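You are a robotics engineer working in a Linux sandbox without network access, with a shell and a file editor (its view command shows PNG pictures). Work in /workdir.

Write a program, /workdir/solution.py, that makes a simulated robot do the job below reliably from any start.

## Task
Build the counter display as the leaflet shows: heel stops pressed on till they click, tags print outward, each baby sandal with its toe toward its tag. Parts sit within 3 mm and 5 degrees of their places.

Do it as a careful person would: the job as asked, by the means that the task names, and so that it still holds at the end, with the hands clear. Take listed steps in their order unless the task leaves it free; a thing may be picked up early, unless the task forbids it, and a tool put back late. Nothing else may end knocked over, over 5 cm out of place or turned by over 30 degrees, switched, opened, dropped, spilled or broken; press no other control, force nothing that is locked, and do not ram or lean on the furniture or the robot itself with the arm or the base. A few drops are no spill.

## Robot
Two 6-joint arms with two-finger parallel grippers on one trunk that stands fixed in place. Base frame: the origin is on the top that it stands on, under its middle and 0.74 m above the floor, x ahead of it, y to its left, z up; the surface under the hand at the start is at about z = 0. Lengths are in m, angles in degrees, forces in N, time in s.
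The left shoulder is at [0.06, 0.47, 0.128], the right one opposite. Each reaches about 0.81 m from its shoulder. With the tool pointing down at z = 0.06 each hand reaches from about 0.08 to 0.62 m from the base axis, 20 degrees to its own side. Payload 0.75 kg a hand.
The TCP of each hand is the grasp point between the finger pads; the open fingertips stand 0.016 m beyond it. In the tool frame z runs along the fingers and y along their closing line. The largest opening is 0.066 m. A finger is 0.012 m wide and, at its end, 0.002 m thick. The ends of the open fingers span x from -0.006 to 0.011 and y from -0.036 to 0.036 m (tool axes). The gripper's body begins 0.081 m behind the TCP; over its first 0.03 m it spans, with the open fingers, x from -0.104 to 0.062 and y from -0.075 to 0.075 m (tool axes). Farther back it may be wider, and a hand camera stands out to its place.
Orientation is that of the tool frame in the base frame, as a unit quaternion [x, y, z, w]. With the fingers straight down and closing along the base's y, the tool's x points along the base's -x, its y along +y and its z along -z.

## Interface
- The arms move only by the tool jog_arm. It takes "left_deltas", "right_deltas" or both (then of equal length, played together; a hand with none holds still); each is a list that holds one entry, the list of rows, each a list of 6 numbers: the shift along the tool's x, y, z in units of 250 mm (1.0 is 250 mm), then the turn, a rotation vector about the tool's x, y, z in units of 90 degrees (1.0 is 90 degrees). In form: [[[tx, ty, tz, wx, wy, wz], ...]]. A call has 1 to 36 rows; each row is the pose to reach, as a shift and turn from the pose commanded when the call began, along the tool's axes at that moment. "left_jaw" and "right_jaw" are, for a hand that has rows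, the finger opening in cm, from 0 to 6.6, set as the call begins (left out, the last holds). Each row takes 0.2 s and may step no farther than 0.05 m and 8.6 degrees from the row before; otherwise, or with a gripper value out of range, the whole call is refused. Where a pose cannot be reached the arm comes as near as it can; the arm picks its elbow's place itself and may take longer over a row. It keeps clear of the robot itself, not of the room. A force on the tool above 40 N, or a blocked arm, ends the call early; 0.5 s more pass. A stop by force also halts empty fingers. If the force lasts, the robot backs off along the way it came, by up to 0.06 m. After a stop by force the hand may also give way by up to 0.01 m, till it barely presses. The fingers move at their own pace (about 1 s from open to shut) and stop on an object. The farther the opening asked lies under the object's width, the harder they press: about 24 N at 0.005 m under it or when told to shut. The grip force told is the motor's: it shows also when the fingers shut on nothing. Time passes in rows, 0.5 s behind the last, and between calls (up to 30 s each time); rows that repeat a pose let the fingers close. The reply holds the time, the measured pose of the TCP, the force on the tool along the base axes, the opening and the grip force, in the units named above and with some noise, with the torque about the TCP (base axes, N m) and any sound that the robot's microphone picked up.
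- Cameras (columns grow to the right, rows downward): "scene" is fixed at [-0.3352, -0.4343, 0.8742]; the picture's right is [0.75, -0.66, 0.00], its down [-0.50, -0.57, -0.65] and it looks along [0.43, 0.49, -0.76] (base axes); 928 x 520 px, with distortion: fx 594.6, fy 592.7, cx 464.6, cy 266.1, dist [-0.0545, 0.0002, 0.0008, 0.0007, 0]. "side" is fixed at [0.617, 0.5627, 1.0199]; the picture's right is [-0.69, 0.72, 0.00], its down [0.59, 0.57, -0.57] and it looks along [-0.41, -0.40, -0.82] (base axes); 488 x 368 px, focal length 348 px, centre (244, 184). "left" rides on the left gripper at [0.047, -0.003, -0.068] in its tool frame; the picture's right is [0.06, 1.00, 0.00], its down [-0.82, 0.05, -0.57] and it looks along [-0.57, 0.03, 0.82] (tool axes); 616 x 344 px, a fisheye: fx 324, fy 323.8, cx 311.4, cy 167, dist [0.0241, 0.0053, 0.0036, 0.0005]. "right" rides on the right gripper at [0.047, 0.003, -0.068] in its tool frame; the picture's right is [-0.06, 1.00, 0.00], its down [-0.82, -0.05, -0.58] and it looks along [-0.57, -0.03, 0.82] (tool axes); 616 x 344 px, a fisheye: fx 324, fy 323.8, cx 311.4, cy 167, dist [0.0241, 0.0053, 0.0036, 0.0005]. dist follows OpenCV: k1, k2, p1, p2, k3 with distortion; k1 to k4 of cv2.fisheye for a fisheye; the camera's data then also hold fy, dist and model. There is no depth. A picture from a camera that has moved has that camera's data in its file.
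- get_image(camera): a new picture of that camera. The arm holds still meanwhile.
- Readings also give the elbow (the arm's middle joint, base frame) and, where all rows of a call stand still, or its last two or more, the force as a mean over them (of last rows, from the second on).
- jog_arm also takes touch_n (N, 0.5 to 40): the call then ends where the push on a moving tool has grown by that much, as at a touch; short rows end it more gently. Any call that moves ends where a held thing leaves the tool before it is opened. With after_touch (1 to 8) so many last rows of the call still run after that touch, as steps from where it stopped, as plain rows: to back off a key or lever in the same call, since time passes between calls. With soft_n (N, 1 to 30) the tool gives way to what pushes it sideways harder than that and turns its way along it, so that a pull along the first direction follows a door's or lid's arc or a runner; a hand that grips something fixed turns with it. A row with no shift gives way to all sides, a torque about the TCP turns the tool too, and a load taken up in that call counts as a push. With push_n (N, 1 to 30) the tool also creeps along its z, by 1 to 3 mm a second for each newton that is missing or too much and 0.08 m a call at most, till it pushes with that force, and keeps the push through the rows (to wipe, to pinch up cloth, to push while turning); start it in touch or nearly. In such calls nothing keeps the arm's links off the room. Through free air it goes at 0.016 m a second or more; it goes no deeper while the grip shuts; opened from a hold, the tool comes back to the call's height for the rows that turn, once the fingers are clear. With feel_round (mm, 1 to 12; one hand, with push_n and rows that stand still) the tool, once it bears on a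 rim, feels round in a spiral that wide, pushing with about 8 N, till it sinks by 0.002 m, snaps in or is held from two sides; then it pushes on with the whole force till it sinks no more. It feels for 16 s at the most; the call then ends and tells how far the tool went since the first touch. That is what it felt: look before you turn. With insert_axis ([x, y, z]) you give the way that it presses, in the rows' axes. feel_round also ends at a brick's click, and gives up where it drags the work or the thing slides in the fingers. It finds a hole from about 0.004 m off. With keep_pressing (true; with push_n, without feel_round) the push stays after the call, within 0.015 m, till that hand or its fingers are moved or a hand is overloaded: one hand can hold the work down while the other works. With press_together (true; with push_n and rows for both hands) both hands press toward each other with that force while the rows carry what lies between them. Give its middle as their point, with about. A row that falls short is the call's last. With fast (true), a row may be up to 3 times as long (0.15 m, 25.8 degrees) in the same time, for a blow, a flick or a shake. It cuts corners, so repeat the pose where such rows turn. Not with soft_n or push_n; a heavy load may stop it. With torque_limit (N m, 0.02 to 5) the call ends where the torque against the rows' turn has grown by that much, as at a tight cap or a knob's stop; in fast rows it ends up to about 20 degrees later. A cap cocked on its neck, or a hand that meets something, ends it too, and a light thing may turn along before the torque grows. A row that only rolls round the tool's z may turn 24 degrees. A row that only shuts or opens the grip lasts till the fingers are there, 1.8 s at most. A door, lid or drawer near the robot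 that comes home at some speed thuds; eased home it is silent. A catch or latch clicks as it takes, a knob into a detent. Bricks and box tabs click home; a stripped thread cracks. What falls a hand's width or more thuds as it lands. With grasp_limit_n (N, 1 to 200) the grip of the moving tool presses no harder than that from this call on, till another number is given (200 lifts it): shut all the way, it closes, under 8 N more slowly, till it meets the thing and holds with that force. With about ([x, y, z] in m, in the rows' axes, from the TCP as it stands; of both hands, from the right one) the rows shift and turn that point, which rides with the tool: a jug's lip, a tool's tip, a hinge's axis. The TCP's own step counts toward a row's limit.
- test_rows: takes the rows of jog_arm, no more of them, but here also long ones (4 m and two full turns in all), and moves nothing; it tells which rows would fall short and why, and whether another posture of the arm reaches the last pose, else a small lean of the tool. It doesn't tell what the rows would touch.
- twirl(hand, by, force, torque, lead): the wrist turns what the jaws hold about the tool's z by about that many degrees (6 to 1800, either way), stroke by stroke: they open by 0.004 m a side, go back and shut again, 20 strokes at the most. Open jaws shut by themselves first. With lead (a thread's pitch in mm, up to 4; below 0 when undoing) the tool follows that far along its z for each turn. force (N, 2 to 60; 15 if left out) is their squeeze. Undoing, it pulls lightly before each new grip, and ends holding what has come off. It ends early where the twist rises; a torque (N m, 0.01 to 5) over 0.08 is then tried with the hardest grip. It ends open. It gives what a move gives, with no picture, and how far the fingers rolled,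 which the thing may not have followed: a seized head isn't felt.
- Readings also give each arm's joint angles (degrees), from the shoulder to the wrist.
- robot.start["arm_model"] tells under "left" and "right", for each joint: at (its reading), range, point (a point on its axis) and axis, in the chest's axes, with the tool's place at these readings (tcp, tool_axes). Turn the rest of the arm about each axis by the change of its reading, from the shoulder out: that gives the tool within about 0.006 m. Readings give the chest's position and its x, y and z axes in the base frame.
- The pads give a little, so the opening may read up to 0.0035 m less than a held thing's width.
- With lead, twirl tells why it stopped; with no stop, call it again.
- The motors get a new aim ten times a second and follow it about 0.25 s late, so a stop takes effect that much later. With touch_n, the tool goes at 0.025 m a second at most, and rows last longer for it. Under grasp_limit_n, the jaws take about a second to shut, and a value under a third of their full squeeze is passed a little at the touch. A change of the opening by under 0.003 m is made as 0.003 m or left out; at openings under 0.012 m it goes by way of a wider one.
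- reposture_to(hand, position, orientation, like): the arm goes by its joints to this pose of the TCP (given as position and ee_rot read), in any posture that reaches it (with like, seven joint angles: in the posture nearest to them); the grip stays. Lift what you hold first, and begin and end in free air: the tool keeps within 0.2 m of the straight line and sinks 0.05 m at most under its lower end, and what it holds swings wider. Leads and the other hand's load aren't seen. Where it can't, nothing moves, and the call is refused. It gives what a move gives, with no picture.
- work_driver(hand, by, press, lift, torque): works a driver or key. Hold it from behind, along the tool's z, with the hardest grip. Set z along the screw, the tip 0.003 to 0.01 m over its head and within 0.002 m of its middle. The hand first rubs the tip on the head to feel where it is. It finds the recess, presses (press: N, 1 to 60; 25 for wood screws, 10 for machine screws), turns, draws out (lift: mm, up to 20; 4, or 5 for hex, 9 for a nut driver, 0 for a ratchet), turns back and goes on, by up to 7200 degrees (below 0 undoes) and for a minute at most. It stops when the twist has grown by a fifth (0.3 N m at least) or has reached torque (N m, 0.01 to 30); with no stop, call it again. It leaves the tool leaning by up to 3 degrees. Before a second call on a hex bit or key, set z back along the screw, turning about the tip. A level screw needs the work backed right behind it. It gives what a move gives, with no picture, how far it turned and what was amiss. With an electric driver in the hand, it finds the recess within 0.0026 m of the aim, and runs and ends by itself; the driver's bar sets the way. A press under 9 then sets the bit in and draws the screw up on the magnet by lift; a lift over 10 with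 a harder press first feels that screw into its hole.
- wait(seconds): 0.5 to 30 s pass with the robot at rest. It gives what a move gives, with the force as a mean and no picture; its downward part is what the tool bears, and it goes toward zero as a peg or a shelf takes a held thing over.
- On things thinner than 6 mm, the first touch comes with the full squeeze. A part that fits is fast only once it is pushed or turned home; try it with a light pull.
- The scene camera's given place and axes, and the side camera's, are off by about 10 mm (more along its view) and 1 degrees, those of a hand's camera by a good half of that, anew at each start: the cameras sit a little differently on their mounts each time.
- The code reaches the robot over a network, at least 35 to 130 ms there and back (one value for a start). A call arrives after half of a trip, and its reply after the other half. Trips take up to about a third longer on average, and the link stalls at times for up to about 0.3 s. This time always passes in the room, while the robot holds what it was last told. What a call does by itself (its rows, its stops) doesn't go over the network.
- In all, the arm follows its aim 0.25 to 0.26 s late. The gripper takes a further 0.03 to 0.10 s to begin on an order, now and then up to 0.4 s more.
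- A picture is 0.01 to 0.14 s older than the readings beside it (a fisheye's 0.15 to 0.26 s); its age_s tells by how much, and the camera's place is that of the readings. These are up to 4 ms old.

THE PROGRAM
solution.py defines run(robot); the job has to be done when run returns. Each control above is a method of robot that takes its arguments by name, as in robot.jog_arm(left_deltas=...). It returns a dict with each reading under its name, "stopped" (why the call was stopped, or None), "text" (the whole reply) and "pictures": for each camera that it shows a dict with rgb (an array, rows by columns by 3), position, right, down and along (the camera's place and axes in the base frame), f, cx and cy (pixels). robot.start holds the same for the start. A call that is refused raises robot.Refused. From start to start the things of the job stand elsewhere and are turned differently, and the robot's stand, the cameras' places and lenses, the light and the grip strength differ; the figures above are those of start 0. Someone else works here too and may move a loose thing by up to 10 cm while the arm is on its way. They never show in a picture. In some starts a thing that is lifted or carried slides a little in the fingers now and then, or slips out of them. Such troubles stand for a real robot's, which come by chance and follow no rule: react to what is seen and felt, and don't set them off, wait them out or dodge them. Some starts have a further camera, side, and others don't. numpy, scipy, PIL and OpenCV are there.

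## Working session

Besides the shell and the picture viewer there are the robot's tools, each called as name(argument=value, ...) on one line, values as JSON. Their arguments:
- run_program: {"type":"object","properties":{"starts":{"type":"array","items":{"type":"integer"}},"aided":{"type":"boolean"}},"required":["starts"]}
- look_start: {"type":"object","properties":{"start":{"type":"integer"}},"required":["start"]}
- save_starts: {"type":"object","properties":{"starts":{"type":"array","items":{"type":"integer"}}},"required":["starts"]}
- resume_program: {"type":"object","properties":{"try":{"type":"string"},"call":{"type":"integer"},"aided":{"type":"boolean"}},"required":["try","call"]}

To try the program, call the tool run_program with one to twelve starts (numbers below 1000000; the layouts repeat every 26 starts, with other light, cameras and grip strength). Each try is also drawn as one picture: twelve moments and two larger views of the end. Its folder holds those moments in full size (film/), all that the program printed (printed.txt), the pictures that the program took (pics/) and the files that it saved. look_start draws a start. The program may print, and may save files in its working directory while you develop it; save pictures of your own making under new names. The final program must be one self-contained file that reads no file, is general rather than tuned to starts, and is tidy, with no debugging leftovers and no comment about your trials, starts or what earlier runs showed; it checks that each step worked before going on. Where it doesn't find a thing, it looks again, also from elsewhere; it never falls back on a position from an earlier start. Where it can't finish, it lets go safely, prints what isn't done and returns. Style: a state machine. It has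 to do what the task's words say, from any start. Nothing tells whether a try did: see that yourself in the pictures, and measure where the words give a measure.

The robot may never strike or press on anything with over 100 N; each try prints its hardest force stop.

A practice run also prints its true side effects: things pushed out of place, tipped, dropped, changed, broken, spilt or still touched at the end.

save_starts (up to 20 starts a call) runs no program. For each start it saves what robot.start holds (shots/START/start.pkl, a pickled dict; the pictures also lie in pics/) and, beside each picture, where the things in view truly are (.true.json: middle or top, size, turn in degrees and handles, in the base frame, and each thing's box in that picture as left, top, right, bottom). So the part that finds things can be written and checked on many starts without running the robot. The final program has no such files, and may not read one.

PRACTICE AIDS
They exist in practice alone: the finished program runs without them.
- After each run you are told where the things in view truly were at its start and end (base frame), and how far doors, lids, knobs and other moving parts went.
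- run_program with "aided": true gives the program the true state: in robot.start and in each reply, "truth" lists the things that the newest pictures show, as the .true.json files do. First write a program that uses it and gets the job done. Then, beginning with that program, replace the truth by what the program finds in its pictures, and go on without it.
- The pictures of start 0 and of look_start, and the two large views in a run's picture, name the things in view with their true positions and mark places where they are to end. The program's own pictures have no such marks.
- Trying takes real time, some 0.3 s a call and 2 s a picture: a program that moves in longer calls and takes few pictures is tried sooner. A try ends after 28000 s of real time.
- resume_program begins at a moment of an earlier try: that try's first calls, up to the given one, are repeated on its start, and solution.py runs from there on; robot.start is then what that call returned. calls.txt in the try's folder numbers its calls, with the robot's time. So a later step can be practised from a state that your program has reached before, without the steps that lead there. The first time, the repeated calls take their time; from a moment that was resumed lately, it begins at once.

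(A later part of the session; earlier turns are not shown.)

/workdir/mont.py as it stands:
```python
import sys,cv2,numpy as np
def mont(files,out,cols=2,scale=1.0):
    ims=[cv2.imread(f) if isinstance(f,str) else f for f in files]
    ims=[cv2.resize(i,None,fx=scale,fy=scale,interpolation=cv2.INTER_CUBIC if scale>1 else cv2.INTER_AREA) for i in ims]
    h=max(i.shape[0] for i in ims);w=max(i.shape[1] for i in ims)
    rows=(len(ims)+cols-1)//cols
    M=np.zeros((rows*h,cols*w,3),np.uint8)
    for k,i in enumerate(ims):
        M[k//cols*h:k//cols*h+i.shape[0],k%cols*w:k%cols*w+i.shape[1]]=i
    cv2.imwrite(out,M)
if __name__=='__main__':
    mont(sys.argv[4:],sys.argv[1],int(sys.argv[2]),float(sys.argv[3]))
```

```bash
cd /workdir && cat src/j_planning.py
```

```text
# ---------------------------------------------------------------- planning grips and moves

PAD_MIDDLE = 0.0025
HOVER = 0.025
RELAY_COST = 5.0
TURNS = np.array([pose(turn=rot_z(angle * DEG)) for angle in range(0, 360, 15)])
SKEWS = np.array([pose(turn=rot_z(turn * DEG) @ rot_y(lean * DEG)) for turn in (0, -15, 15, -30, 30) for lean in (0, -12, 12, -24, 24)])
TIP_SKIN = FINGER_SKIN[FINGER_SKIN[:, 2] > -0.01] * [1, 0, 1]

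# A grip is the tool's pose in the part's frame. A berth is where an arm holds a part with it at the start
# or end of a move, with the opening that the fingers have room for and how far they go straight up.
Grip = namedtuple("Grip", "T width cost")
Berth = namedtuple("Berth", "arm grip part opening rise cost")
Move = namedtuple("Move", "thing pick place seat cost")


class Seat:
    """A place in the display, given on the plate or on the part in another seat."""

    def __init__(self, kind, column, place, base=None):
        self.kind, self.column, self.place, self.base, self.thing = kind, column, pose(place), base, None
        self.name = f"{kind.name} in the {('left', 'middle', 'right')[column]} column"

    def pose(self, plate):
        return (plate if self.base is None else self.base.pose(plate)) @ self.place

    def is_done(self):
        return self.thing is not None and (self.kind is not STOP or self.thing.has_clicked)


def leaflet_steps():
    """The seats, step by step as the leaflet has them."""
    posts = [Seat(POSTS[c], c, (x, y, PLATE_TOP)) for c, y in enumerate(COLUMNS) for x in PEG_ROWS]
    shelves = [Seat(SHELF, c, (np.mean(PEG_ROWS), y, PLATE_TOP + POSTS[c].length)) for c, y in enumerate(COLUMNS)]
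    stops = [Seat(STOP, c, (SHELF.pin, 0, SHELF.thickness), shelf) for c, shelf in enumerate(shelves)]
    tags = [Seat(TAGS[c], c, (SLOT_ROW, y, PLATE_TOP - Tag.engage)) for c, y in enumerate(COLUMNS)]
    sandals = [Seat(SANDALS[c], c, (-0.008, 0, SHELF.thickness), shelf) for c, shelf in enumerate(shelves)]
    return [posts, shelves, stops, tags, sandals]


def is_upright(T):
    return T[2, 2] > 0.9


def part_skin(kind, step=0.012):
    return np.vstack([skin(solid, step) for solid in kind.solids])


def straddles():
    """Tool poses in a shelf's frame with one open fingertip on the heel stop and the other on the shelf.

    The pin lies behind the rear post, so a push on the stop alone would lever the shelf off the front post."""
    lean, result = np.arcsin(STOP.length / (FULL_OPENING + 2 * MM)), []
    for tilt, flip in itertools.product(range(-40, 41, 10), (0, np.pi)):
        R = rot_y(-lean) @ rot_x(tilt * DEG) @ rot_z(np.pi / 2) @ DOWN @ rot_z(flip)
        tip = np.array([0.003 - 0.005 * np.sign(round(R[2, 0], 3)), np.sign(R[0, 1]) * FULL_OPENING / 2, FINGERTIP])
        result.append((pose((SHELF.pin, 0, SHELF.thickness + STOP.length) - R @ tip, R), tip, (tilt / 35) ** 2))
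    return result


def grips(kind, T):
    """The grips that suit a part lying at this pose, with the fingertips clear of what it rests on."""
    ground, result = apply(T, part_skin(kind))[:, 2].min(), []
    flips = (0,) if kind.is_round else (0, np.pi)
    rolls = (0, np.pi) if kind.is_round and not is_upright(T) else (0,)
    for pinch, flip, roll in itertools.product(kind.pinches, flips, rolls):
        for tilt in pinch.tilts:
            G = pose(pinch.point, rot_z(pinch.turn + roll) @ rot_y(tilt * DEG) @ DOWN @ rot_z(flip)) @ pose((-PAD_MIDDLE, 0, -pinch.depth))
            W = T @ G
            if W[2, 2] < -0.45 and abs(W[2, 1]) < 0.2:
                back = max(0, (kind.floor - apply(G, TIP_SKIN)[:, 2].min()) / -G[2, 2], (ground + 1.5 * MM - apply(W, TIP_SKIN)[:, 2].min()) / -W[2, 2])
                if pinch.depth + back < 0.02:
                    result.append(Grip(G @ pose(-Z * back), pinch.width, pinch.cost + (tilt / 35) ** 2))
    return result


class Planner:
    """Plans how one part gets to a seat: at once, or by way of a free spot on the table."""

    def __init__(self, arms, thing, others, fixed, plate, ahead=()):
        """fixed maps each arm to the solids that it must keep clear of, apart from the parts and the plate.
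        ahead are the parts as they will stand in the display by the time that this one is needed."""
        self.arms, self.thing, self.kind, self.fixed, self.plate = arms, thing, thing.kind, fixed, plate
        self.present, self.others = others, others + list(ahead)
        self.grips = [grip._replace(cost=grip.cost + 3 * sum(np.allclose(grip.T, T, atol=0.002) for T in thing.failed_grips))
                      for grip in grips(self.kind, thing.T)]
        self.skin = part_skin(self.kind)

    def spaces(self, arm, T):
        """What the fingers and what the rest of the arm must avoid, by a part at this pose."""
        under = apply(T, self.skin)
        under = under[under[:, 2] < under[:, 2].min() + 2 * MM]
        groups = [other.solids() for other in (self.present if T is self.thing.T else self.others)] + [placed(self.plate, PLATE_SOLIDS)]
        beside_it = [solids for solids in groups if under[0, 2] < 0.005 or Space(solids).gap(under) > 2 * MM]
        return Space(sum(beside_it, self.fixed[arm])), Space(sum(groups, self.fixed[arm] + [TABLE]))

    def clearance(self, grip, T):
        """How far the fingers go straight up to be well over the part."""
        return apply(T, self.skin)[:, 2].max() - apply(T @ grip.T, FINGER_SKIN)[:, 2].min() + HOVER

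    def strains(self, arm, grip, poses, T):
        tools = poses @ grip.T
        return np.maximum(arm.strain(tools), arm.strain(shifted(tools, Z * (self.clearance(grip, T) + 0.005))))

    def berth(self, arm, grip, poses, picking, spaces):
        """The best of these poses of the part for the grip, or None."""
        rise, best, skews = self.clearance(grip, poses[0]), None, self.skews(poses)
        strains = self.strains(arm, grip, poses, poses[0]) + (skews / (12 * DEG)) ** 2
        for k in np.argsort(strains):
            if strains[k] >= (np.inf if best is None else best.cost):
                break
            tools = [shifted(poses[k] @ grip.T, Z * height) for height in (0, rise / 2, rise)]
            body = Router(arm, spaces[1], min(FULL_OPENING, grip.width + 0.014))
            room = min(body.body_gaps(arm.solve(tool), 0.03).min() for tool in tools)
            for slack in (0.007, 0.004, 0.0022) if room > 0.005 else ():
                opening = min(FULL_OPENING, grip.width + 2 * slack + 0.04 * np.sin(skews[k]))
                gap = spaces[0].gap(np.vstack([apply(tool, fingers_skin(opening)) for tool in tools]), 0.012)
                cost = strains[k] + 4 * ramp(room, 0.025, 0.0) ** 2 + 5 * ramp(gap, 0.01, 0.0) ** 3 + 4 * ramp(slack, 0.007, 0.001) ** 2
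                if gap > 0.5 * MM and (best is None or cost < best.cost):
                    best = Berth(arm, grip, poses[k], opening, rise if picking else self.kind.engage + HOVER, cost)
        return best

    def turned(self, T):
        return T @ TURNS if self.kind.is_round and is_upright(T) else T[None]

    def skewed(self, T, grip):
        """The poses that a hand may go by to pick the part: a thin one swings into line with the closing pads."""
        pivot = pose(apply(grip.T, (PAD_MIDDLE, 0, 0.006)))
        return T @ pivot @ SKEWS @ inverse(pivot) if grip.width < 0.01 else self.turned(T)

    def skews(self, poses):
        return norm(rotvec(poses[0, :3, :3].T @ poses[:, :3, :3])) * (not self.kind.is_round)

    def berths(self, grips, seat=None):
        """For every arm and grip, a bound on the cost and a function that gives the berth: at a seat, or where the part lies."""
        T, picking, table = self.thing.T if seat is None else seat.pose(self.plate), seat is None, {}
        for arm in self.arms:
            spaces = self.spaces(arm, T)
            for k, grip in enumerate(grips):
                poses = self.skewed(T, grip) if picking else self.turned(T)
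                bound = (self.strains(arm, grip, poses, T) + (self.skews(poses) / (12 * DEG)) ** 2).min()
                if bound < np.inf:
                    table[arm, k] = bound + grip.cost / 2, cache(partial(self.berth, arm, grip, poses, picking, spaces))
        return table

    def direct(self, seat, limit=np.inf):
        picks, places, best = self.berths(self.grips), self.berths(self.grips, seat), None
        for key in sorted((key for key in picks if key in places), key=lambda key: picks[key][0] + places[key][0]):
            if picks[key][0] + places[key][0] >= limit:
                break
            pick = picks[key][1]()
            place = pick and places[key][1]()
            if place and pick.cost + place.cost + pick.grip.cost < limit:
                limit = pick.cost + place.cost + pick.grip.cost
                best = Move(self.thing, pick, place, seat, limit)
        return best

    def best_berths(self, count, seat=None):
        found = []
        for bound, berth in sorted(self.berths(self.grips if seat is None else grips(self.kind, pose()), seat).values(), key=lambda entry: entry[0]):
            if len(found) >= count and bound > found[count - 1].cost + found[count - 1].grip.cost / 2:
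                break
            found = sorted(filter(None, found + [berth()]), key=lambda b: b.cost + b.grip.cost / 2)
        return found[:count]

    def spots(self):
        """Upright poses of the part on the free table, and a cost for crowded and for outlying ones."""
        space = space_of(self.others, self.fixed[self.arms[0]] + placed(self.plate, PLATE_SOLIDS))
        cells = GRID[::3, ::3].reshape(-1, 3)
        cells = cells[(cells[:, 0] > 0.04) & (cells[:, 0] < 0.6) & (abs(cells[:, 1]) < 0.55)]
        free = np.minimum(space.distances(cells + Z * 0.008).min(0), space.distances(cells + Z * 0.07).min(0))
        lookup = cKDTree(cells)
        poses = np.array([pose(cell) for cell in cells[free > 0.03]])
        if not self.kind.is_round:
            poses = (poses[:, None] @ TURNS).reshape(-1, 4, 4)
        foot = np.unique(np.round(part_skin(self.kind, 0.03) * [1, 1, 0], 3), axis=0)
        apart, nearest = lookup.query(foot @ poses[:, :3, :3].transpose(0, 2, 1) + poses[:, None, :3, 3])
        room = (free[nearest] - apart).min(1)
        cost = 3 * ramp(room, 0.04, 0.005) ** 2 + 0.5 * norm(poses[:, :3, 3] - self.plate[:3, 3])
        return poses[room > 0.012], cost[room > 0.012]

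    def relay(self, seat, limit=np.inf, picks=None):
        """A move to a spot from which the part can then be brought to the seat."""
        picks = picks or self.best_berths(5)
        places = self.best_berths(4, seat) if picks else []
        if not places:
            return None
        spots, crowding = self.spots()
        turns = TURNS[::2] if self.kind.is_round else TURNS[:1]

        def bounds(berth):
            return self.strains(berth.arm, berth.grip, spots[:, None] @ turns, pose()).min(1) + berth.cost + berth.grip.cost / 2
        downs, ups = (np.array([bounds(berth) for berth in berths]) for berths in (picks, places))
        totals = downs[:, None] + ups[None] + crowding + RELAY_COST
        best, tries = None, 0
        while totals.min() < limit and tries < (150 if best is None else 25):
            i, j, k = np.unravel_index(np.argmin(totals), totals.shape)
            pick, place, tries = picks[i], places[j], tries + 1
            totals[i, j, (norm(spots[:, :3, 3] - spots[k, :3, 3]) < 0.02) & (spots[:, :3, 0] @ spots[k, :3, 0] > 0.9)] = np.inf
            totals[:, :, k] += 0.3
            down = self.berth(pick.arm, pick.grip, self.turned(spots[k]), False, self.spaces(pick.arm, spots[k]))
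            up = down and self.berth(place.arm, place.grip, self.turned(spots[k]), True, self.spaces(place.arm, spots[k]))
            cost = up and sum(b.cost + b.grip.cost / 4 for b in (pick, down, up, place)) + crowding[k] + RELAY_COST
            if up and cost < limit:
                best, limit = Move(self.thing, pick, down, None, cost), cost
        return best

    def onward(self, held, seat, aside):
        """A move for the part as it now lies in the fingers: to the seat if that suits, or else onto the table."""
        T, tips = seat.pose(self.plate), apply(held.grip.T, TIP_SKIN)
        if not aside and tips[:, 2].min() > self.kind.floor - 2.5 * MM and Space(self.kind.solids).gap(tips) < -1.5 * MM:
            place = self.berth(held.arm, held.grip, self.turned(T), False, self.spaces(held.arm, T))
            if place is not None:
                return Move(self.thing, held, place, seat, place.cost)
        return self.relay(seat, picks=[held])
```

```bash
cd /workdir && sed -n 1,330p src/z_job.py
```

```text
# ---------------------------------------------------------------- the job

SEEN_BEFORE = spread([4 * MM, 4 * MM, 1.2 * MM], np.array([0.25, 0.25, 4]) * DEG)
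IN_DISPLAY = spread([1.5 * MM, 1.5 * MM, 1.2 * MM], np.array([0.15, 0.15, 0.4]) * DEG)
AS_IT_IS = spread(0.2 * MM, 0.2 * DEG)
JUST_PLACED = spread([3 * MM, 3 * MM, 3 * MM], np.array([1, 2, 3]) * DEG)
ENTRY_SHIFTS = 0.9 * MM * np.array([0 * X, 0 * X, 0 * X, X, -X, Y, -Y])
LIGHT_GRIP, FULL_GRIP = 1.0, 200.0
MOST_TROUBLES, MOST_STATES = 16, 700


class Job:
    """The state machine: each state is a method that returns the next one."""

    def __init__(self, robot):
        self.arms = [Arm(robot, name) for name in ("left", "right")]
        self.calibration, self.room, self.steps = Calibration(self.arms), Room(self.arms), leaflet_steps()
        self.seats = sum(self.steps, [])
        self.things, self.views, self.unconfirmed, self.parked = [], [], [], set()
        self.plate = self.seat = self.move = self.hold = self.goal = self.spot = None
        self.arm, self.is_in_doubt = self.arms[0], False
        self.entries = self.searches = self.troubles = 0

    # ------------------------------------------------------------ what is where

    def other(self, arm):
        return self.arms[arm is self.arms[0]]

    def parking(self, arm):
        return arm.joints(perch(arm, 12 * DEG, 0.28, 0.28))

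    def furniture(self):
        return TRUNK + self.room.solids()

    def missing(self):
        kinds = [seat.kind for seat in self.seats]
        for thing in self.things:
            kinds.remove(thing.kind)
        return kinds

    def space(self, arm, without=None):
        """Everything that an arm could run into."""
        other = self.other(arm)
        return space_of([thing for thing in self.things if thing is not without],
                        self.furniture() + link_solids(other.frames(other.q)) + [TABLE]
                        + ([] if self.plate is None else placed(self.plate, PLATE_SOLIDS)))

    def occluders(self, view, *without):
        return space_of([thing for thing in self.things if thing not in without], view.robot_shape + self.room.leaflet_solids())

    def planner(self, thing, others=None, ahead=()):
        fixed = {arm: self.furniture() + link_solids(self.other(arm).frames(self.parking(self.other(arm)))) for arm in self.arms}
        return Planner(self.arms, thing, [other for other in others or self.things if other is not thing], fixed, self.plate, ahead)

    def put_in_seat(self, thing, seat):
        thing.T, thing.seat, seat.thing = seat.pose(self.plate), seat, thing

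    def unseat(self, thing):
        if thing.seat is not None:
            thing.seat.thing, thing.seat = None, None

    # ------------------------------------------------------------ getting about

    def high_router(self, arm):
        """Routes that stay above any part, seen or not."""
        return Router(arm, self.space(arm) + [PARTS_ZONE], arm.opening)

    def go_high(self, arm, q):
        """Takes an empty hand to these joint angles over the top of everything; tells whether there was a way."""
        router, ways = self.high_router(arm), []
        is_high = router.gap(arm.q) > 0.01
        if not is_high:
            ways = Router(arm, self.space(arm), arm.opening).ways_out(arm.q)[1:]
            ways.sort(key=lambda way: (-min(router.gap(way[-1]), 0.025), len(way)))
        for way in ways[:2] + [[arm.q]]:
            rest = router.route(way[-1], q)
            if rest is not None:
                self.parked.discard(arm)
                self.arm = arm
                arm.follow(way[1:] + rest, FULL_OPENING if is_high else None)
                return True
        return False

    def park(self, arm):
        if arm not in self.parked and not self.go_high(arm, self.parking(arm)):
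            raise Hitch(f"the {arm.name} arm finds no way to its parking place")
        self.parked.add(arm)

    def go_to(self, arm, T, opening, shunned=()):
        """Takes an empty hand to a pose among the parts, with the other arm out of the way."""
        self.park(self.other(arm))
        self.parked.discard(arm)
        self.arm, q = arm, arm.joints(T)
        for more in (shunned, ()) if q is not None else ():
            path = Router(arm, self.space(arm) + more, max(arm.opening, opening)).route(arm.q, q)
            if path is not None:
                return arm.follow(path, opening)
        raise Hitch(f"the {arm.name} arm finds no way there")

    def carry_route(self, start, place, hold):
        """The joint waypoints that take the part of the present move to just over a berth, or None."""
        arm, thing = place.arm, self.move.thing
        q = arm.joints(shifted(place.part @ inverse(hold), Z * place.rise))
        router = Router(arm, self.space(arm, thing), place.grip.width, apply(hold, part_skin(thing.kind)))
        return None if q is None else router.route(start, q)

    # ------------------------------------------------------------ looking

    def look(self, arm):
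        view, other = arm.look(), self.other(arm)
        view.robot_shape = TRUNK + link_solids(other.frames(other.q)) + link_solids(arm.frames(arm.q))[:2]
        note_view(view)  # dev
        return view

    def sight_plate(self, arm):
        view = self.look(arm)
        self.views.append(view)
        if sum(s.arm is arm and not s.of_plate for s in self.calibration.sightings) < 3:
            self.calibration.see_fingers(view)
        seen = self.calibration.see_plate(view, Space(view.robot_shape))
        self.plate = self.calibration.plate
        return seen

    def lookout(self, arm, options, centre, radius):
        """Goes to the option that best shows what is still unseen within a circle; tells whether one was worth it."""
        spots, worth = self.room.wanted(self.plate)
        worth = worth * np.where(spots[:, 1] * arm.chain.side < 0.1, 1.0, 0.2) * (norm(spots - centre) < radius)
        router, hiding = self.high_router(arm), space_of([thing for thing in self.things if thing.seat], TRUNK + self.room.leaflet_solids())
        gains = [(worth @ shown(arm, q, spots, hiding)) / (1 + 0.15 * abs(q - arm.q).max()) for q in options]
        for k in np.argsort(gains)[::-1]:
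            if gains[k] > 12 and router.gap(options[k]) > 0.025 and self.go_high(arm, options[k]):
                del options[k]
                return True
        return False

    def confirm(self, thing, view, prior=SEEN_BEFORE):
        """Corrects a part's pose by a close view; tells whether the part is there."""
        occluders = self.occluders(view, thing) + placed(self.plate, PLATE_SOLIDS[:1])
        fit = best_fit(view, thing.kind.outline, [thing.T], prior, 16, occluders, thing.kind.roughness)
        note_fit("confirm", view, thing.kind.outline, fit, thing.T)  # dev
        painted = paint_share(thing.kind, fit.T, [view], occluders)[0]
        there = support(fit) > 0.85 * thing.kind.least_support and painted > thing.kind.least_paint / 2
        if there:
            thing.T = fit.T
        return there

    def is_holding(self):
        return self.hold is not None and self.arm.opening > self.move.pick.grip.width - 0.007

    def see_hold(self, view):
        """Measures how the part lies in the fingers; tells how well the picture bears that out."""
        thing, kind = self.move.thing, self.move.thing.kind
        if not self.is_holding():
            raise Trouble(f"the {kind.name} has left the fingers")
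        prior = spread(np.array([3, 0.4, 3]) * MM, np.array([0.5, 10 if kind.swings else 4, 0.5]) * DEG, view.tool[:3, :3])
        outline = partial(in_frame, kind.held_outline, self.hold)
        fit = best_fit(view, outline, [view.tool], prior, 24, roughness=kind.roughness)
        if support(fit) < 0.75:
            starts = [view.tool @ pose((x * 0.004, 0, z * 0.004), rot_y(a * 7 * DEG)) for x, z, a in np.r_[np.eye(3), -np.eye(3)]]
            starts += [view.tool @ pose(self.hold[:3, 2] * lift, rot_y(swing)) for swing in kind.swings for lift in (0.002, 0.005)]
            fit = best_fit(view, outline, [view.tool] + starts, prior, 24, roughness=kind.roughness)
        unchanged = fit_outline([view], outline, view.tool, AS_IT_IS, (2,), roughness=kind.roughness, lenient=True)
        is_credible = is_within(fit.T, view.tool, 1.2 * MM, 1.5 * DEG) or is_clearly_better(fit, unchanged)
        note_fit("hold %s %.0f" % ("+" if is_credible else "-", unchanged.matched), view, outline, fit, view.tool, True)  # dev
        if support(fit) > 0.35 and is_credible:
            self.hold = inverse(view.tool) @ fit.T @ self.hold
        thing.T = view.tool @ self.hold
        return support(fit)

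    def see_seat(self, view, seat):
        """Where a seat is, as this view shows it."""
        outline, T, base = plate_outline, self.plate, None
        if seat.base is not None:
            outline, T, base = SHELF.outline_with_pin if seat.kind is STOP else SHELF.outline, seat.base.pose(self.plate), seat.base.thing
        fit = best_fit(view, outline, [T], IN_DISPLAY, 12, self.occluders(view, base))
        note_fit("seat", view, outline, fit, T)  # dev
        if fit.expected > 30 and support(fit) < 0.3:
            raise Trouble(f"the place for the {seat.name} does not look as it should")
        return (fit.T if fit.matched > 10 and support(fit) > 0.45 else T) @ seat.place

    def verify(self, seat, view):
        """Checks in a view that a part sits in its seat; a part that lies off it is to be placed again."""
        thing, T = seat.thing, self.see_seat(view, seat)
        kind, occluders = thing.kind, self.occluders(view, thing) + placed(self.plate, PLATE_SOLIDS[:1])
        fit = best_fit(view, kind.outline, [T @ slip for slip in kind.slips], JUST_PLACED, 12, occluders, kind.roughness)
        note_fit("verify " + kind.name, view, kind.outline, fit, T)  # dev
        painted, in_view = paint_share(kind, fit.T, [view], occluders)
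        if in_view > 0.4 and painted < kind.least_paint / 3 and support(fit) < 0.4:
            raise Trouble(f"the {seat.name} is not there")
        if fit.matched > 12 and merit(kind, fit) > 0:
            thing.T = fit.T
            thing.weigh_mark(view, occluders)
            if thing.sits_well(T):
                self.put_in_seat(thing, seat)
            else:
                print(f"The {seat.name} sits badly and is placed again.")
                self.unseat(thing)

    # ------------------------------------------------------------ states: getting to know the table

    def calibrate(self):
        for arm in self.arms:
            self.park(self.other(arm))
            for bearing, radius, z, tilt in ((62, 0.36, 0.3, 0), (64, 0.48, 0.28, -10), (45, 0.36, 0.3, 0), (75, 0.4, 0.3, 0)):
                q = arm.joints(perch(arm, bearing * DEG, radius, z, tilt * DEG))
                if q is not None and self.go_high(arm, q) and self.sight_plate(arm):
                    break
            else:
                raise Trouble("the plate is not in sight")
            for q in in_order(arm.aim, self.calibration.best_viewpoints(arm, self.high_router(arm), 6)):
                if self.go_high(arm, q):
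                    self.sight_plate(arm)
            for view in self.views:
                view.refresh()
                if view.arm is arm:
                    self.room.add(view)
            options = lookouts(arm)
            for _ in range(10):
                self.room.find_leaflet(self.plate)
                if not self.lookout(arm, options, np.zeros(3), np.inf):
                    break
                self.sight_plate(arm)
                self.room.add(self.views[-1])
        self.room.find_leaflet(self.plate)
        return self.take_stock

    def take_stock(self):
        for view in self.views:
            view.refresh()
        fixed = TRUNK + self.room.leaflet_solids() + placed(self.plate, PLATE_SOLIDS[:1])
        self.things += find_parts(self.views, self.missing(), self.things, fixed)
        note("stock", "missing", [k.name for k in self.missing()], "plate", show(self.plate), len(self.views))  # dev
        return self.choose

    def search(self):
        """Looks over the table afresh, in ever wider circles round the trouble spot, until every part is accounted for.

        As long as no part gets placed, each search takes more pictures than the last before it trusts them."""
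        self.views, self.is_in_doubt, self.searches = [], False, self.searches + 1
        self.room.covered[:] = 0
        for radius in (0.15, 0.35, np.inf):
            for arm in sorted(self.arms, key=lambda arm: norm(arm.chain.shoulder - self.spot)):
                options, before = lookouts(arm), len(self.views)
                self.park(self.other(arm))
                while len(self.views) < before + 8 and self.lookout(arm, options, self.spot, radius):
                    self.views.append(self.look(arm))
                    self.room.add(self.views[-1])
                if len(self.views) > max(before, 7 * (self.searches - 1)) and self.review():
                    return self.choose
        if len(self.views) <= 7 * (self.searches - 1):
            self.review()
        return self.choose

    def review(self):
        """Brings the plate and the parts up to date by the newest views; tells whether all parts are known."""
        self.follow_plate()
        fixed = TRUNK + self.room.leaflet_solids() + placed(self.plate, PLATE_SOLIDS[:1])
        for thing in list(self.things):
            if not is_still_there(thing, self.views, space_of([other for other in self.things if other is not thing], fixed)):
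                note("gone", thing.kind.name, show(thing.T))  # dev
                self.unseat(thing)
                self.things.remove(thing)
        for seat in self.seats:
            if seat.thing is None and seat.kind in self.missing() and norm((seat.pose(self.plate)[:3, 3] - self.spot)[:2]) < 0.06:
                self.find_at_seat(seat, space_of(self.things, fixed))
        shelves = [thing.solids()[0] for thing in self.things if thing.kind is SHELF]
        for ground in [TABLE] + placed(self.plate, PLATE_SOLIDS[:1]) + shelves:
            if self.missing() and (ground is TABLE or len(self.views) > 2):
                found = find_parts(self.views, self.missing(), self.things, fixed, ground, fallen=True)
                note("found", [(t.kind.name, show(t.T)) for t in found])  # dev
                self.things += found
        return not self.missing()

    def find_at_seat(self, seat, occluders):
        """Takes note of a part that has fallen into its seat or onto it, so that it is placed afresh."""
        thing = find_near(self.views, seat.kind, seat.pose(self.plate), occluders)
        note("at seat", seat.name, thing and show(thing.T))  # dev
        if thing is not None:
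            self.things.append(thing)
            for view in self.views:
                thing.weigh_mark(view, occluders + view.robot_shape)

    def follow_plate(self):
        """Takes the display along if the views show that its plate has been moved."""
        for view in best_views(self.views, self.plate[:3, 3], Space(TRUNK), 1):
            occluders = self.occluders(view)
            fit = best_fit(view, plate_outline, [self.plate], SEEN_BEFORE, 12, occluders)
            if support(fit) < 0.5:
                fit = best_fit(view, plate_outline, [self.plate] + plate_guesses(view)[:8], SEEN_BEFORE, 20, Space(view.robot_shape))
            note_fit("plate", view, plate_outline, fit, self.plate)  # dev
            if fit.matched > 50 and support(fit) > 0.5 and not is_within(fit.T, self.plate, 2.5 * MM, DEG):
                self.plate = pose(fit.T[:3, 3] * [1, 1, 0], rot_z(heading(fit.T)))
                for seat in self.seats:
                    if seat.thing is not None:
                        seat.thing.T = seat.pose(self.plate)

    # ------------------------------------------------------------ states: moving one part

    def choose(self):
        checkpoint(self)  # dev
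        self.move, self.entries = None, 0
        if self.troubles >= MOST_TROUBLES:
            return self.finish
        if self.is_in_doubt:
            return self.search
        step = next((step for step in self.steps if not all(seat.is_done() for seat in step)), None)
        if step is None:
            return self.inspect
        for self.seat in step:
            if self.seat.thing is not None and not self.seat.is_done():
                return self.press_home
        for self.seat in self.seats[self.seats.index(step[-1]) + 1:]:
            self.move = self.early_move(self.seat)
            if self.move is not None:
                return self.approach
        for self.seat in (seat for seat in step if seat.thing is None):
            self.move = self.best_move(self.seat)
            if self.move is not None:
                return self.study if self.move.thing.needs_study() else self.approach
        self.spot = self.plate[:3, 3]
        for thing in self.loose(self.seat.kind):
            self.things.remove(thing)
        raise Trouble(f"no {self.seat.kind.family} can be found and gripped")

    def loose(self, kind):
        return [thing for thing in self.things if thing.kind is kind and thing.seat is None]

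    def best_move(self, seat):
        planners, best = [self.planner(thing) for thing in self.loose(seat.kind)], None
        for plan in (Planner.direct, Planner.relay):
```

```bash
cd /workdir && sed -n 330,620p src/z_job.py
```

```text
        for plan in (Planner.direct, Planner.relay):
            for planner in planners if plan is Planner.direct or best is None or best.cost > RELAY_COST + 2 else ():
                best = plan(planner, seat, np.inf if best is None else best.cost) or best
        return best

    def early_move(self, seat):
        """A move that fetches a part for a later seat from where the display would wall it in, or None."""
        step = next(k for k, step in enumerate(self.steps) if seat in step)
        earlier = sum(self.steps[:step], [])
        ahead = [Thing(other.kind, other.pose(self.plate)) for other in earlier if other.thing is None]
        staying = [thing for thing in self.things if thing.seat or all(thing.kind is not other.kind for other in earlier)]
        for thing in self.loose(seat.kind):
            if not thing.is_judged and norm(thing.middle() - self.plate[:3, 3]) < 0.33:
                thing.is_judged = True
                later = min((berth.cost for berth in self.planner(thing, staying + ahead).best_berths(1)), default=np.inf)
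                move = later > 5 and self.planner(thing, ahead=ahead).relay(seat, later + RELAY_COST)
                if move:
                    return move
        return None

    def study(self):
        """Takes a closer look at a part whose front and back are still in doubt."""
        thing, options = self.move.thing, []
        thing.studies, self.spot = thing.studies + 1, thing.middle()
        random = np.random.default_rng(thing.studies)
        for arm in self.arms:
            router = Router(arm, self.planner(thing).spaces(arm, thing.T)[1] + thing.solids(), FULL_OPENING)
            for yaw, tilt, distance in random.uniform((-np.pi, -0.6, 0.17), (np.pi, 0.6, 0.32), (200, 3)):
                R = rot_z(yaw) @ rot_y(tilt) @ DOWN
                T = pose(self.spot - R @ apply(arm.mount, Z * distance), R)
                if arm.strain(T) < 3 and router.gap(arm.solve(T)) > ROUTE_MARGIN:
                    view = arm.preview(arm.solve(T))
                    clarity = thing.kind.mark(view, thing.T, self.occluders(view, thing))[1]
                    options += [(clarity - 0.1 * arm.strain(T), arm, T)] * bool(clarity > 0.5)
        note("STUDY", thing.kind.name, thing.evidence, len(options))  # dev
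        if options:
            _, arm, T = max(options, key=lambda option: option[0])
            self.go_to(arm, T, FULL_OPENING)
            view = self.look(arm)
            if self.confirm(thing, view):
                thing.weigh_mark(view, self.occluders(view, thing))
        return self.choose

    def approach(self):
        note_move(self.move, self.seat)  # dev
        thing, pick = self.move.thing, self.move.pick
        was, self.spot = thing.T, thing.middle()
        leeway = cylinder(0.16, 0, apply(was, part_skin(thing.kind))[:, 2].max(), *self.spot[:2])
        above = shifted(pick.part @ pick.grip.T, Z * pick.rise)
        self.park(self.other(pick.arm))
        if not self.carry_route(pick.arm.solve(above), self.move.place, inverse(pick.grip.T)):
            raise Hitch(f"there would be no way to carry the {thing.kind.name}")
        self.go_to(pick.arm, above, pick.opening, [leeway])
        view = self.look(pick.arm)
        found_again = any(kind is thing.kind and norm(place - self.spot) < 0.004 for kind, place in self.unconfirmed)
        prior = SEEN_BEFORE if is_upright(was) and was[2, 3] < PLATE_TOP + 0.01 else JUST_PLACED if thing.placings else DROPPED
        if not self.confirm(thing, view, prior) and not found_again:
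            self.things.remove(thing)
            self.unconfirmed.append((thing.kind, self.spot))
            raise Trouble(f"the {thing.kind.name} is not where it was")
        if thing.weigh_mark(view, self.occluders(view, thing)) or not is_within(thing.T, was, 0.006, 6 * DEG):
            return self.choose
        self.move = self.move._replace(pick=pick._replace(part=thing.T @ inverse(was) @ pick.part))
        return self.grasp

    def grasp(self):
        thing, pick = self.move.thing, self.move.pick
        arm, T = pick.arm, pick.part @ pick.grip.T
        thing.failed_grips.append(pick.grip.T)
        for height in sorted({pick.rise - HOVER + 0.012, pick.rise - HOVER + 0.003, 0.006, 0.0}, reverse=True):
            arm.glide(shifted(T, Z * height))
            note("  down %.0f" % (height / MM), difference(arm.tool(), shifted(T, Z * height))[:3] / MM, arm.bearing)  # dev
            if arm.bearing > 14 and arm.tool()[2, 3] > T[2, 3] + 0.004:
                raise Trouble(f"the fingers met something on their way down to the {thing.kind.name}")
        arm.set_jaw(0, grasp_limit_n=FULL_GRIP)
        note("  grip", arm.opening, arm.squeeze, difference(arm.tool(), T)[:3] / MM)  # dev
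        if abs(arm.opening - pick.grip.width) > 0.007:
            raise Trouble(f"the fingers missed the {thing.kind.name}")
        ideal = inverse(pick.grip.T)
        self.hold = nudged(ideal, difference(inverse(arm.tool()) @ pick.part, ideal) * [1, 0, 1, 0, 1, 0])
        arm.glide(shifted(T, Z * pick.rise), touching=True)
        return self.carry

    def held(self):
        """The berth in which the part is now in the hand."""
        pick = self.move.pick
        return pick._replace(grip=pick.grip._replace(T=inverse(self.hold)))

    def moves_on(self):
        """Where the part in the fingers may go, the best first: on its way, aside, or back to where it lay."""
        move, held, planner = self.move, self.held(), self.planner(self.move.thing)
        if move.place is not None:
            if not is_within(held.grip.T, move.place.grip.T, 0.004, 5 * DEG):
                yield planner.onward(held, self.seat, move.seat is None)
            yield move
        yield planner.onward(held, self.seat, True)
        yield move._replace(place=held, seat=None)

    def carry(self):
        """Takes the part to just over its place, by the way that it really lies in the fingers."""
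        thing, arm = self.move.thing, self.arm
        if arm.squeeze < 10:
            arm.set_jaw(0, grasp_limit_n=FULL_GRIP)
        self.see_hold(self.look(arm))
        for self.move in filter(None, self.moves_on()):
            path = self.carry_route(arm.q, self.move.place, self.hold)
            if path:
                break
        else:
            raise Hitch(f"there is no way to carry the {thing.kind.name}")
        self.move = self.move._replace(place=self.move.place._replace(grip=self.held().grip))
        note_move(self.move, self.seat)  # dev
        arm.follow(path, stride=0.03)
        if thing.kind is STOP and self.move.seat is not None:
            arm.set_jaw(0, grasp_limit_n=LIGHT_GRIP)
        return self.hover

    def hover(self):
        """Takes a last look at the part in the fingers and at its place below."""
        view = self.look(self.arm)
        self.see_hold(view)
        if not is_within(inverse(self.hold), self.move.place.grip.T, 0.004, 5 * DEG):
            return self.carry
        self.goal = self.move.place.part
        self.spot = self.goal[:3, 3]
        if self.move.seat is not None:
            self.goal = self.see_seat(view, self.seat) @ inverse(self.seat.pose(self.plate)) @ self.goal
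        return self.set_down

    def set_down(self):
        """Lowers the part onto its place. A heel stop is held so lightly that it gives way before the shelf does."""
        kind, arm, seated = self.move.thing.kind, self.arm, self.move.seat is not None
        T, engage, level = self.goal @ inverse(self.hold), kind.engage * seated, self.goal[2, 3]
        arm.line_up(shifted(T, Z * engage + ENTRY_SHIFTS[self.entries] * bool(engage)), self.hold[:3, 3], 0.5 * MM if seated else 3 * MM)
        arm.sink(self.hold[:3, 3], level + (engage - 0.0045 if engage else MM))
        if engage and kind is not STOP and (arm.tool() @ self.hold)[2, 3] < level + engage - 0.0025:
            arm.glide(shifted(T, -Z * 0.002), 0.004, touching=True)
        if not seated or self.has_arrived(kind):
            return self.let_go
        self.entries += 1
        if self.entries == len(ENTRY_SHIFTS):
            raise Trouble(f"the {self.seat.name} does not go in")
        arm.glide(shifted(T, Z * self.move.place.rise), touching=True)
        return self.hover

    def has_arrived(self, kind):
        """Whether the part in the fingers has found its seat; the demands ease with each try."""
        is_plain = kind is not STOP or self.see_hold(self.look(self.arm)) > 0.57 - 0.04 * self.entries
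        miss = difference(self.arm.tool() @ self.hold, self.goal)
        note("  set", miss / np.repeat([MM, DEG], 3), self.arm.reply[self.arm.name + "_force"], self.arm.squeeze)  # dev
        if kind is STOP:
            return is_plain and miss[2] < 0.0065 and norm(miss[:2]) < 0.003 and norm(miss[3:5]) < 10 * DEG
        return miss[2] < 0.0035 if kind.engage else norm(miss[:2]) < (1.2 + 0.3 * self.entries) * MM

    def let_go(self):
        thing, arm, place = self.move.thing, self.arm, self.move.place
        arm.set_jaw(place.opening, grasp_limit_n=FULL_GRIP)
        thing.T, thing.studies, self.hold, self.searches = self.goal, 0, None, 0
        if self.move.seat is not None or not is_within(self.goal, self.move.pick.part, 0.02, 20 * DEG):
            thing.failed_grips = []
        if self.move.seat is not None:
            self.put_in_seat(thing, self.seat)
            thing.placings += 1
        arm.rise(self.planner(thing).clearance(place.grip, self.goal))
        return self.check

    def check(self):
        thing, view = self.move.thing, self.look(self.arm)
        if thing.seat is not None:
            self.verify(thing.seat, view)
        elif not self.confirm(thing, view):
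            raise Trouble(f"the {thing.kind.name} did not stay where it was put")
        return self.choose

    def press_home(self):
        """Presses a heel stop until it clicks, rocking the hand's weight from the shelf over onto the stop."""
        shelf, stop = self.seat.base.pose(self.plate), self.seat.thing
        self.spot, options = stop.middle(), []
        for arm, (T, tip, cost) in itertools.product(self.arms, straddles()):
            tools = np.array([shelf @ T, shifted(shelf @ T, Z * (HOVER + 0.012))])
            cost += arm.strain(tools).max() + (arm is not self.arm)
            if cost < np.inf:
                room = Router(arm, self.planner(stop).spaces(arm, shelf)[1], FULL_OPENING).body_gaps(arm.solve(tools[0]), 0.03).min()
                options += [(cost + 4 * ramp(room, 0.025, 0.0) ** 2, arm, T, tip)] * bool(room > 0.005)
        if not options:
            raise Hitch(f"neither hand reaches the {self.seat.name}")
        _, arm, T, tip = min(options, key=lambda option: option[0])
        note("PRESS", arm.name, show(T), _)  # dev
        self.go_to(arm, shifted(shelf @ T, Z * HOVER), FULL_OPENING)
        T = self.see_seat(self.look(arm), self.seat) @ inverse(self.seat.place) @ T
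        clicks = arm.clicks
        arm.line_up(T, tip, MM)
        arm.sink(tip, apply(T, tip)[2] - MM)
        for _ in range(8):
            if arm.clicks == clicks and arm.bearing < 33:
                arm.bear_down(tip, 5.0, shelf[:3, 1] * 0.25 * DEG)
                note("  press", difference(arm.tool(), T) / np.repeat([MM, DEG], 3), arm.reply[arm.name + "_force"], arm.reply[arm.name + "_torque"], arm.opening)  # dev
        stop.has_clicked = arm.clicks > clicks
        arm.rise(HOVER + 0.01)
        view = self.look(arm)
        self.verify(self.seat, view)
        self.verify(self.seat.base, view)
        if not stop.has_clicked:
            raise Trouble(f"the {self.seat.name} did not click")
        return self.choose

    # ------------------------------------------------------------ states: trouble and the end

    def meet(self, trouble):
        """Takes note of what went wrong and gives the state that deals with it."""
        print(f"Trouble: {trouble}.")
        self.troubles += 1
        self.is_in_doubt |= not isinstance(trouble, Hitch)
        if isinstance(trouble, Hitch) and self.move is not None:
            self.move.thing.failed_grips.append(self.move.pick.grip.T)
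        return self.recover if self.troubles <= MOST_TROUBLES else self.give_up

    def recover(self):
        """Frees the hand and has it put aside what it holds."""
        arm = self.arm
        if not self.is_holding():
            if self.hold is not None:
                self.spot, self.is_in_doubt = arm.tool()[:3, 3] * [1, 1, 0], True
                self.things.remove(self.move.thing)
            self.hold = None
            arm.set_jaw(max(arm.opening, self.move.pick.opening if self.move else 0.0), grasp_limit_n=FULL_GRIP)
        if arm.tool()[2, 3] < 0.22:
            arm.rise(0.04)
        arm.reset_aim()
        if self.hold is not None:
            self.move, self.entries = self.move._replace(place=None), 0
            return self.carry
        return self.choose if self.things else self.calibrate

    def inspect(self):
        """Looks the finished display over from above."""
        self.views, self.spot = [], self.plate[:3, 3]
        spots = np.array([seat.thing.middle() for seat in self.seats[-6:]])
        for arm in (self.arm, self.other(self.arm)):
            self.park(self.other(arm))
            options = sorted(lookouts(arm), key=lambda q: norm(arm.camera(q)[:3, 3] - spots.mean(0)) - shown(arm, q, spots, Space(TRUNK)).sum())
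            if any(self.high_router(arm).gap(q) > 0.025 and self.go_high(arm, q) for q in options):
                self.views.append(self.look(arm))
        if not self.review():
            raise Trouble("a part has left its place")
        return self.finish

    def finish(self):
        for arm in self.arms:
            self.park(arm)
        return None

    def give_up(self):
        """Lowers what the hand still holds until something bears it, lets go and clears the hands."""
        if self.is_holding():
            load = apply(self.hold, part_skin(self.move.thing.kind))
            for _ in range(40):
                if self.arm.bearing < 12 and apply(self.arm.tool(), load)[:, 2].min() > 2 * MM:
                    self.arm.glide(shifted(self.arm.tool(), -Z * 0.007), touching=True)
            self.arm.set_jaw(self.move.pick.opening, grasp_limit_n=FULL_GRIP)
            self.hold = None
            self.arm.rise(0.06)
        return self.finish

    def report(self):
        undone = [seat.name for seat in self.seats if not seat.is_done()]
        print("Not done: " + "; ".join(undone) + "." if undone else "The display is built.")


def run(robot):
    job = Job(robot)
    state = job.calibrate
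    state = job.choose if RESUME else state  # dev
    for _ in range(MOST_STATES):
        try:
            state = state()
        except Exception as trouble:
            note("TROUBLE", trouble if isinstance(trouble, Trouble) else traceback.format_exc())  # dev
            state = job.meet(trouble)
        if state is None or job.troubles > MOST_TROUBLES + 3:
            break
    job.report()
```

```bash
cd /workdir && cat cp.py lib.py && grep -v "miss \|down\|sink\|still" runs/025_start162/notes.txt | tail -40 | cut -c1-220; ls runs/025_start162/cp | sort -n | tail -30
```

```text
"""exec this; job=restore(run,call) gives the Job of a checkpoint, offline, with the present src"""
exec(open('/workdir/lib.py').read())
exec(compile(open('/workdir/src/z_job.py').read(),'z_job.py','exec'))
_r=open('/workdir/dev/recorder.py').read()
exec(_r[_r.index('def note_move'):_r.index('def checkpoint')]);REC=None
def note_fit(label,view,outline,fit,T0,local=False): print(label,'%.0f/%.0f'%(fit.matched,fit.expected),difference(fit.T,T0)/np.repeat([MM,DEG],3))
def restore(run,call): return Un(open('/workdir/runs/%s/cp/%d.pkl'%(run,call),'rb')).load()
def recorded_views(run,job,idx):
    log,extra,path=load(run);out=[]
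    for k in idx:
        i,n,q,_=extra['views'][k];arm=[a for a in job.arms if a.name==n][0];j=max(j for j in range(i) if log[j][0]!='get_image');arm.opening=log[j][2][n+'_gripper_width']
        v=View(picture(log,path,i,n),arm,q);v.robot_shape=[Solid(*x) for x in extra['shapes'][k]];v.index=k;out.append(v)
    return out
import glob,pickle,json,sys,time
for _f in sorted(glob.glob('/workdir/src/[a-y]_*.py')): exec(compile(open(_f).read(),_f,'exec'))
from mont import mont
def note(*a): print(*a)
np.set_printoptions(precision=2,suppress=True,linewidth=200)
class Fake:
    def __init__(s,start): s.start=start
def start(s): return pickle.load(open(f'/workdir/shots/{s}/start.pkl','rb'))
def draw(view,outline,T,img=None,col=(255,0,0),scale=2):
    if img is None: img=cv2.resize(view.rgb.astype(np.uint8),None,fx=scale,fy=scale,interpolation=cv2.INTER_CUBIC)
    for e in outline(apply(inverse(T),view.eye)):
        for u in (view.project(apply(T,e.points))+.5)*scale-.5: cv2.circle(img,tuple(int(round(x*16)) for x in u),16,col,-1,cv2.LINE_AA,4)
    return img
def sheet(imgs,out,cols):
    from PIL import Image
    h=max(i.shape[0] for i in imgs);w=max(i.shape[1] for i in imgs);rows=-(-len(imgs)//cols)
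    S=np.zeros((rows*h,cols*w,3),np.uint8)
    for k,i in enumerate(imgs):
        if i.ndim==2: i=np.dstack([i]*3)
        S[k//cols*h:k//cols*h+i.shape[0],k%cols*w:k%cols*w+i.shape[1]]=np.clip(i,0,255)
    Image.fromarray(S).save(out)
def view_of(arm,picture):
    U,_,V=np.linalg.svd(np.c_[picture["right"],picture["down"],picture["along"]])
    return View(picture,arm,arm.chain.solve(pose(picture["position"],U@V)@inverse(arm.nominal_mount)))
def show(T): return '(%.1f %.1f %.1f | %s)'%(*(T[:3,3]*1e3),' '.join('%.2f'%a for a in Rotation.from_matrix(T[:3,:3]).as_euler('xyz',True)))
def truth(s): return json.load(open(f'/workdir/shots/{s%26}/pics/000_scene.true.json'))['things']
from PIL import Image
import os
def load(run):
    run=run if run.startswith('runs') else 'runs/'+run
    log,extra=pickle.load(open(run+'/log.pkl','rb'))
    if 'left' not in log[0][2]['pictures']:
        log[0][2]['pictures']=load(sorted(glob.glob('runs/*_'+run.split('_')[-1]))[0])[0][0][2]['pictures'];return log,extra,run
    for n in('left','right'):
        if n in log[0][2]['pictures'] and os.path.exists(f'{run}/pics/000_{n}.png'): log[0][2]['pictures'][n]['rgb']=np.array(Image.open(f'{run}/pics/000_{n}.png').convert('RGB'))
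    return log,extra,run
def picture(log,run,i,name):
    p=dict(log[i][2]['pictures'][name]);fs=sorted((f for f in glob.glob(run+'/pics/*.png') if '/000_' not in f),key=lambda f:int(os.path.basename(f).split('_')[0]));k=sum(l[0]=='get_image' for l in log[:i]);k+=len(fs)-sum(l[0]=='get_image' for l in log);assert name in fs[k];p['rgb']=np.array(Image.open(fs[k]).convert('RGB'));return p
def survey(run):
    log,extra,run=load(run);arms={n:Arm(Fake(log[0][2]),n) for n in('left','right')}
    for n,a in arms.items(): a.calibrate(extra['faults'][n] if len(extra['faults'][n])==len(FAULT_SIZE) else a.fault)
    views=[]
    for i,n,q,tag in extra['views']:
        j=max(j for j in range(i) if log[j][0]!='get_image');arms[n].take(log[j][2]);v=View(picture(log,run,i,n),arms[n],arms[n].q);v.tag=tag;v.index=i
        if 'shapes' in extra: v.robot_shape=[Solid(*x) for x in extra['shapes'][len(views)]]
        views.append(v)
    return views,arms,extra
def mosaic(views,z=0.0):
    S=[]
    for v in views:
        im,c=from_above(v,v.rgb,z);d=norm(GRID-v.eye);c=c&(v.eye[2]/d>.5)
        S.append(np.where(c[...,None],im,np.nan))
    import warnings;warnings.simplefilter('ignore')
    return np.nan_to_num(np.nanmedian(S,0))[::-1,::-1]
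for _f in glob.glob('/workdir/v/[abc].png'): os.remove(_f)
def fit_shape(views,make,T,p,free,pose_prior,reaches=(6,3,2,2),occluders=None,psig=None,verbose=True):
    """make(p)->outline(eye); p dict; per view small pose slack"""
    p=dict(p);p0=dict(p)
    for reach in reaches:
      for rep in range(2):
        n=6+len(free);H=np.zeros((n,n));g=np.zeros(n);res=[];exp=0
        for v in views:
            eye=apply(inverse(T),v.eye);E=make(p)(eye);P=np.vstack([e.points for e in E])
            occ=occluders(p,T) if callable(occluders) else occluders
            m=v.match(E,T,reach,occ);exp+=m.expected
            if not len(m.points): continue
            idx=np.argmin(norm(m.points[:,None]-P[None]),1)
            miss,J=m.misses(T);cols=[]
            for k in free:
                q=dict(p);q[k]+=1e-5;P2=np.vstack([e.points for e in make(q)(eye)])
                cols.append(((v.project(apply(T,P2[idx]))-v.project(apply(T,P[idx])))*m.normal).sum(1)/1e-5)
            Jv=J[:,:3];J=np.c_[J,np.array(cols).reshape(len(free),-1).T] if free else J
            s=np.zeros(3)
            for it in range(3):
                r=miss+Jv@s;w=m.weights/(1+(r/(.3*reach+.1))**2)/.36
                A=Jv.T@(Jv*w[:,None])+np.eye(3)/(.4*MM)**2;s=-np.linalg.solve(A,Jv.T@(w*miss))
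            C=J.T@(Jv*w[:,None]);H+=J.T@(J*w[:,None])-C@np.linalg.solve(A,C.T);g+=J.T@(w*(miss+Jv@s));res+=list(miss+Jv@s)
        H[:6,:6]+=pose_prior
        for i,k in enumerate(free): sg=(psig or {}).get(k,3*MM);H[6+i,6+i]+=sg**-2;g[6+i]+=(p[k]-p0[k])*sg**-2
        d=-np.linalg.solve(H,g);T=nudged(T,d[:6])
        for i,k in enumerate(free): p[k]+=d[6+i]
    sd=np.sqrt(np.diag(np.linalg.inv(H)))
    if verbose: print(show(T),'n',len(res),'of %.0f'%exp,'med %.2f'%np.median(np.abs(res)),' '.join('%s=%.2f±%.2f'%(k,p[k]*1e3,sd[6+i]*1e3) for i,k in enumerate(free)))
    return T,p
def crop(view,c,r,scale=4,outline=None,T=None,occ=None):
    u=view.project(np.array(c,float));big=cv2.resize(view.rgb,None,fx=scale,fy=scale,interpolation=cv2.INTER_CUBIC).clip(0,255)
    big=(255*(big/255)**.7).astype(np.uint8)
    if outline is not None:
        for e in outline(apply(inverse(T),view.eye)):
            W=apply(T,e.points)
            if occ is not None and len(W): W=W[~occ.hides(view.eye,W)]
            for w in (view.project(W)+.5)*scale-.5: cv2.circle(big,tuple(int(round(x*16)) for x in w),20,(0,255,255),-1,cv2.LINE_AA,4)
    big=cv2.copyMakeBorder(big,*[r*scale*2]*4,cv2.BORDER_CONSTANT);a=((u+r)*scale).astype(int).clip(0,None)
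    return big[a[1]:a[1]+2*r*scale,a[0]:a[0]+2*r*scale]
def true_things(s,things=None):
    """[(kind,T)] from truth; colours by listing order"""
    out=[];n={'article tag':0,'baby sandal':0}
    for t in things or truth(s):
        nm=t['name'];c=np.array(t['centre'])*[1,1,0];T=pose(c,rot_z((t['yaw']+90)*DEG))
        if nm.endswith('post'): k=[p for p in POSTS if p.name==nm][0]
        elif nm=='display shelf': k=SHELF
        elif nm=='heel stop': k=STOP
        elif nm in n: k=(TAGS if 'tag' in nm else SANDALS)[n[nm]];n[nm]+=1
        else: continue
        out.append((k,T))
    return out
SURVEYS=['009_start0','009_start1']+['010_start%d'%k for k in(2,4,9,12,14,21)]
1067 t1738 at seat blue sandal in the middle column None
1067 t1738 found [('blue sandal', '(141.5 -357.4 -1.8 | -0.0 0.1 168.4)')]
1067 t1738 TROUBLE no sandal can be found and gripped
1146 t1876   plate v234 69/69 [ 0.4 -0.1 -0.  -0.1  0.1 -0. ]
1146 t1876 at seat blue sandal in the middle column None
1146 t1876 found [('blue sandal', '(141.7 -357.5 -1.7 | -0.0 0.1 168.3)')]
1146 t1876 TROUBLE no sandal can be found and gripped
1224 t2015   plate v258 68/70 [ 0.3  0.2  0.2 -0.1  0.1  0. ]
1224 t2015 at seat blue sandal in the middle column None
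1224 t2015 found [('blue sandal', '(141.5 -357.3 -1.6 | -0.0 0.1 168.4)')]
1224 t2015 TROUBLE no sandal can be found and gripped
1304 t2158   plate v282 69/69 [ 0.2  0.4 -0.2 -0.1  0.1  0.1]
1304 t2158 at seat blue sandal in the middle column None
1304 t2158 found [('blue sandal', '(141.6 -357.4 -1.7 | -0.0 0.1 168.2)')]
1304 t2158 TROUBLE no sandal can be found and gripped
1386 t2302   plate v306 69/69 [ 0.5  0.1  0.1 -0.1  0.1  0.1]
1386 t2302 at seat blue sandal in the middle column None
1386 t2302 found [('blue sandal', '(141.6 -357.5 -1.6 | -0.0 0.1 168.3)')]
1386 t2302 TROUBLE no sandal can be found and gripped
1466 t2443   plate v330 68/68 [ 0.3  0.2 -0.1 -0.1  0.1  0. ]
1466 t2443 at seat blue sandal in the middle column None
1466 t2443 found [('blue sandal', '(141.7 -357.3 -1.9 | -0.0 0.1 168.3)')]
1466 t2443 TROUBLE no sandal can be found and gripped
1546 t2582   plate v354 69/69 [ 0.4  0.1  0.1 -0.1  0.1  0. ]
1546 t2582 at seat blue sandal in the middle column None
1546 t2582 found [('blue sandal', '(141.7 -357.3 -1.6 | -0.0 0.1 168.3)')]
1546 t2582 TROUBLE no sandal can be found and gripped
1625 t2719   plate v378 68/68 [ 0.1  0.2 -0.1 -0.1  0.1  0. ]
1625 t2719 at seat blue sandal in the middle column None
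1625 t2719 found [('blue sandal', '(141.6 -357.4 -1.7 | -0.0 0.0 168.3)')]
1625 t2719 TROUBLE no sandal can be found and gripped
1707 t2856   plate v402 70/70 [ 0.4 -0.2 -0.1 -0.1  0.1 -0. ]
1707 t2856 at seat blue sandal in the middle column None
1707 t2856 found [('blue sandal', '(141.5 -357.3 -1.4 | -0.0 0.1 168.4)')]
1707 t2856 TROUBLE no sandal can be found and gripped
1786 t2987   plate v426 69/69 [ 0.5  0.1  0.2 -0.1  0.1  0. ]
1786 t2987 at seat blue sandal in the middle column None
1786 t2987 found [('blue sandal', '(141.5 -357.3 -2.0 | -0.0 0.1 168.3)')]
1786 t2987 TROUBLE no sandal can be found and gripped
1790 t2999 END cpu 666
747.pkl
749.pkl
775.pkl
777.pkl
829.pkl
831.pkl
907.pkl
909.pkl
985.pkl
988.pkl
1067.pkl
1070.pkl
1146.pkl
1148.pkl
1224.pkl
1227.pkl
1304.pkl
1307.pkl
1386.pkl
1389.pkl
1466.pkl
1469.pkl
1546.pkl
1549.pkl
1625.pkl
1628.pkl
1707.pkl
1710.pkl
1786.pkl
1789.pkl
```

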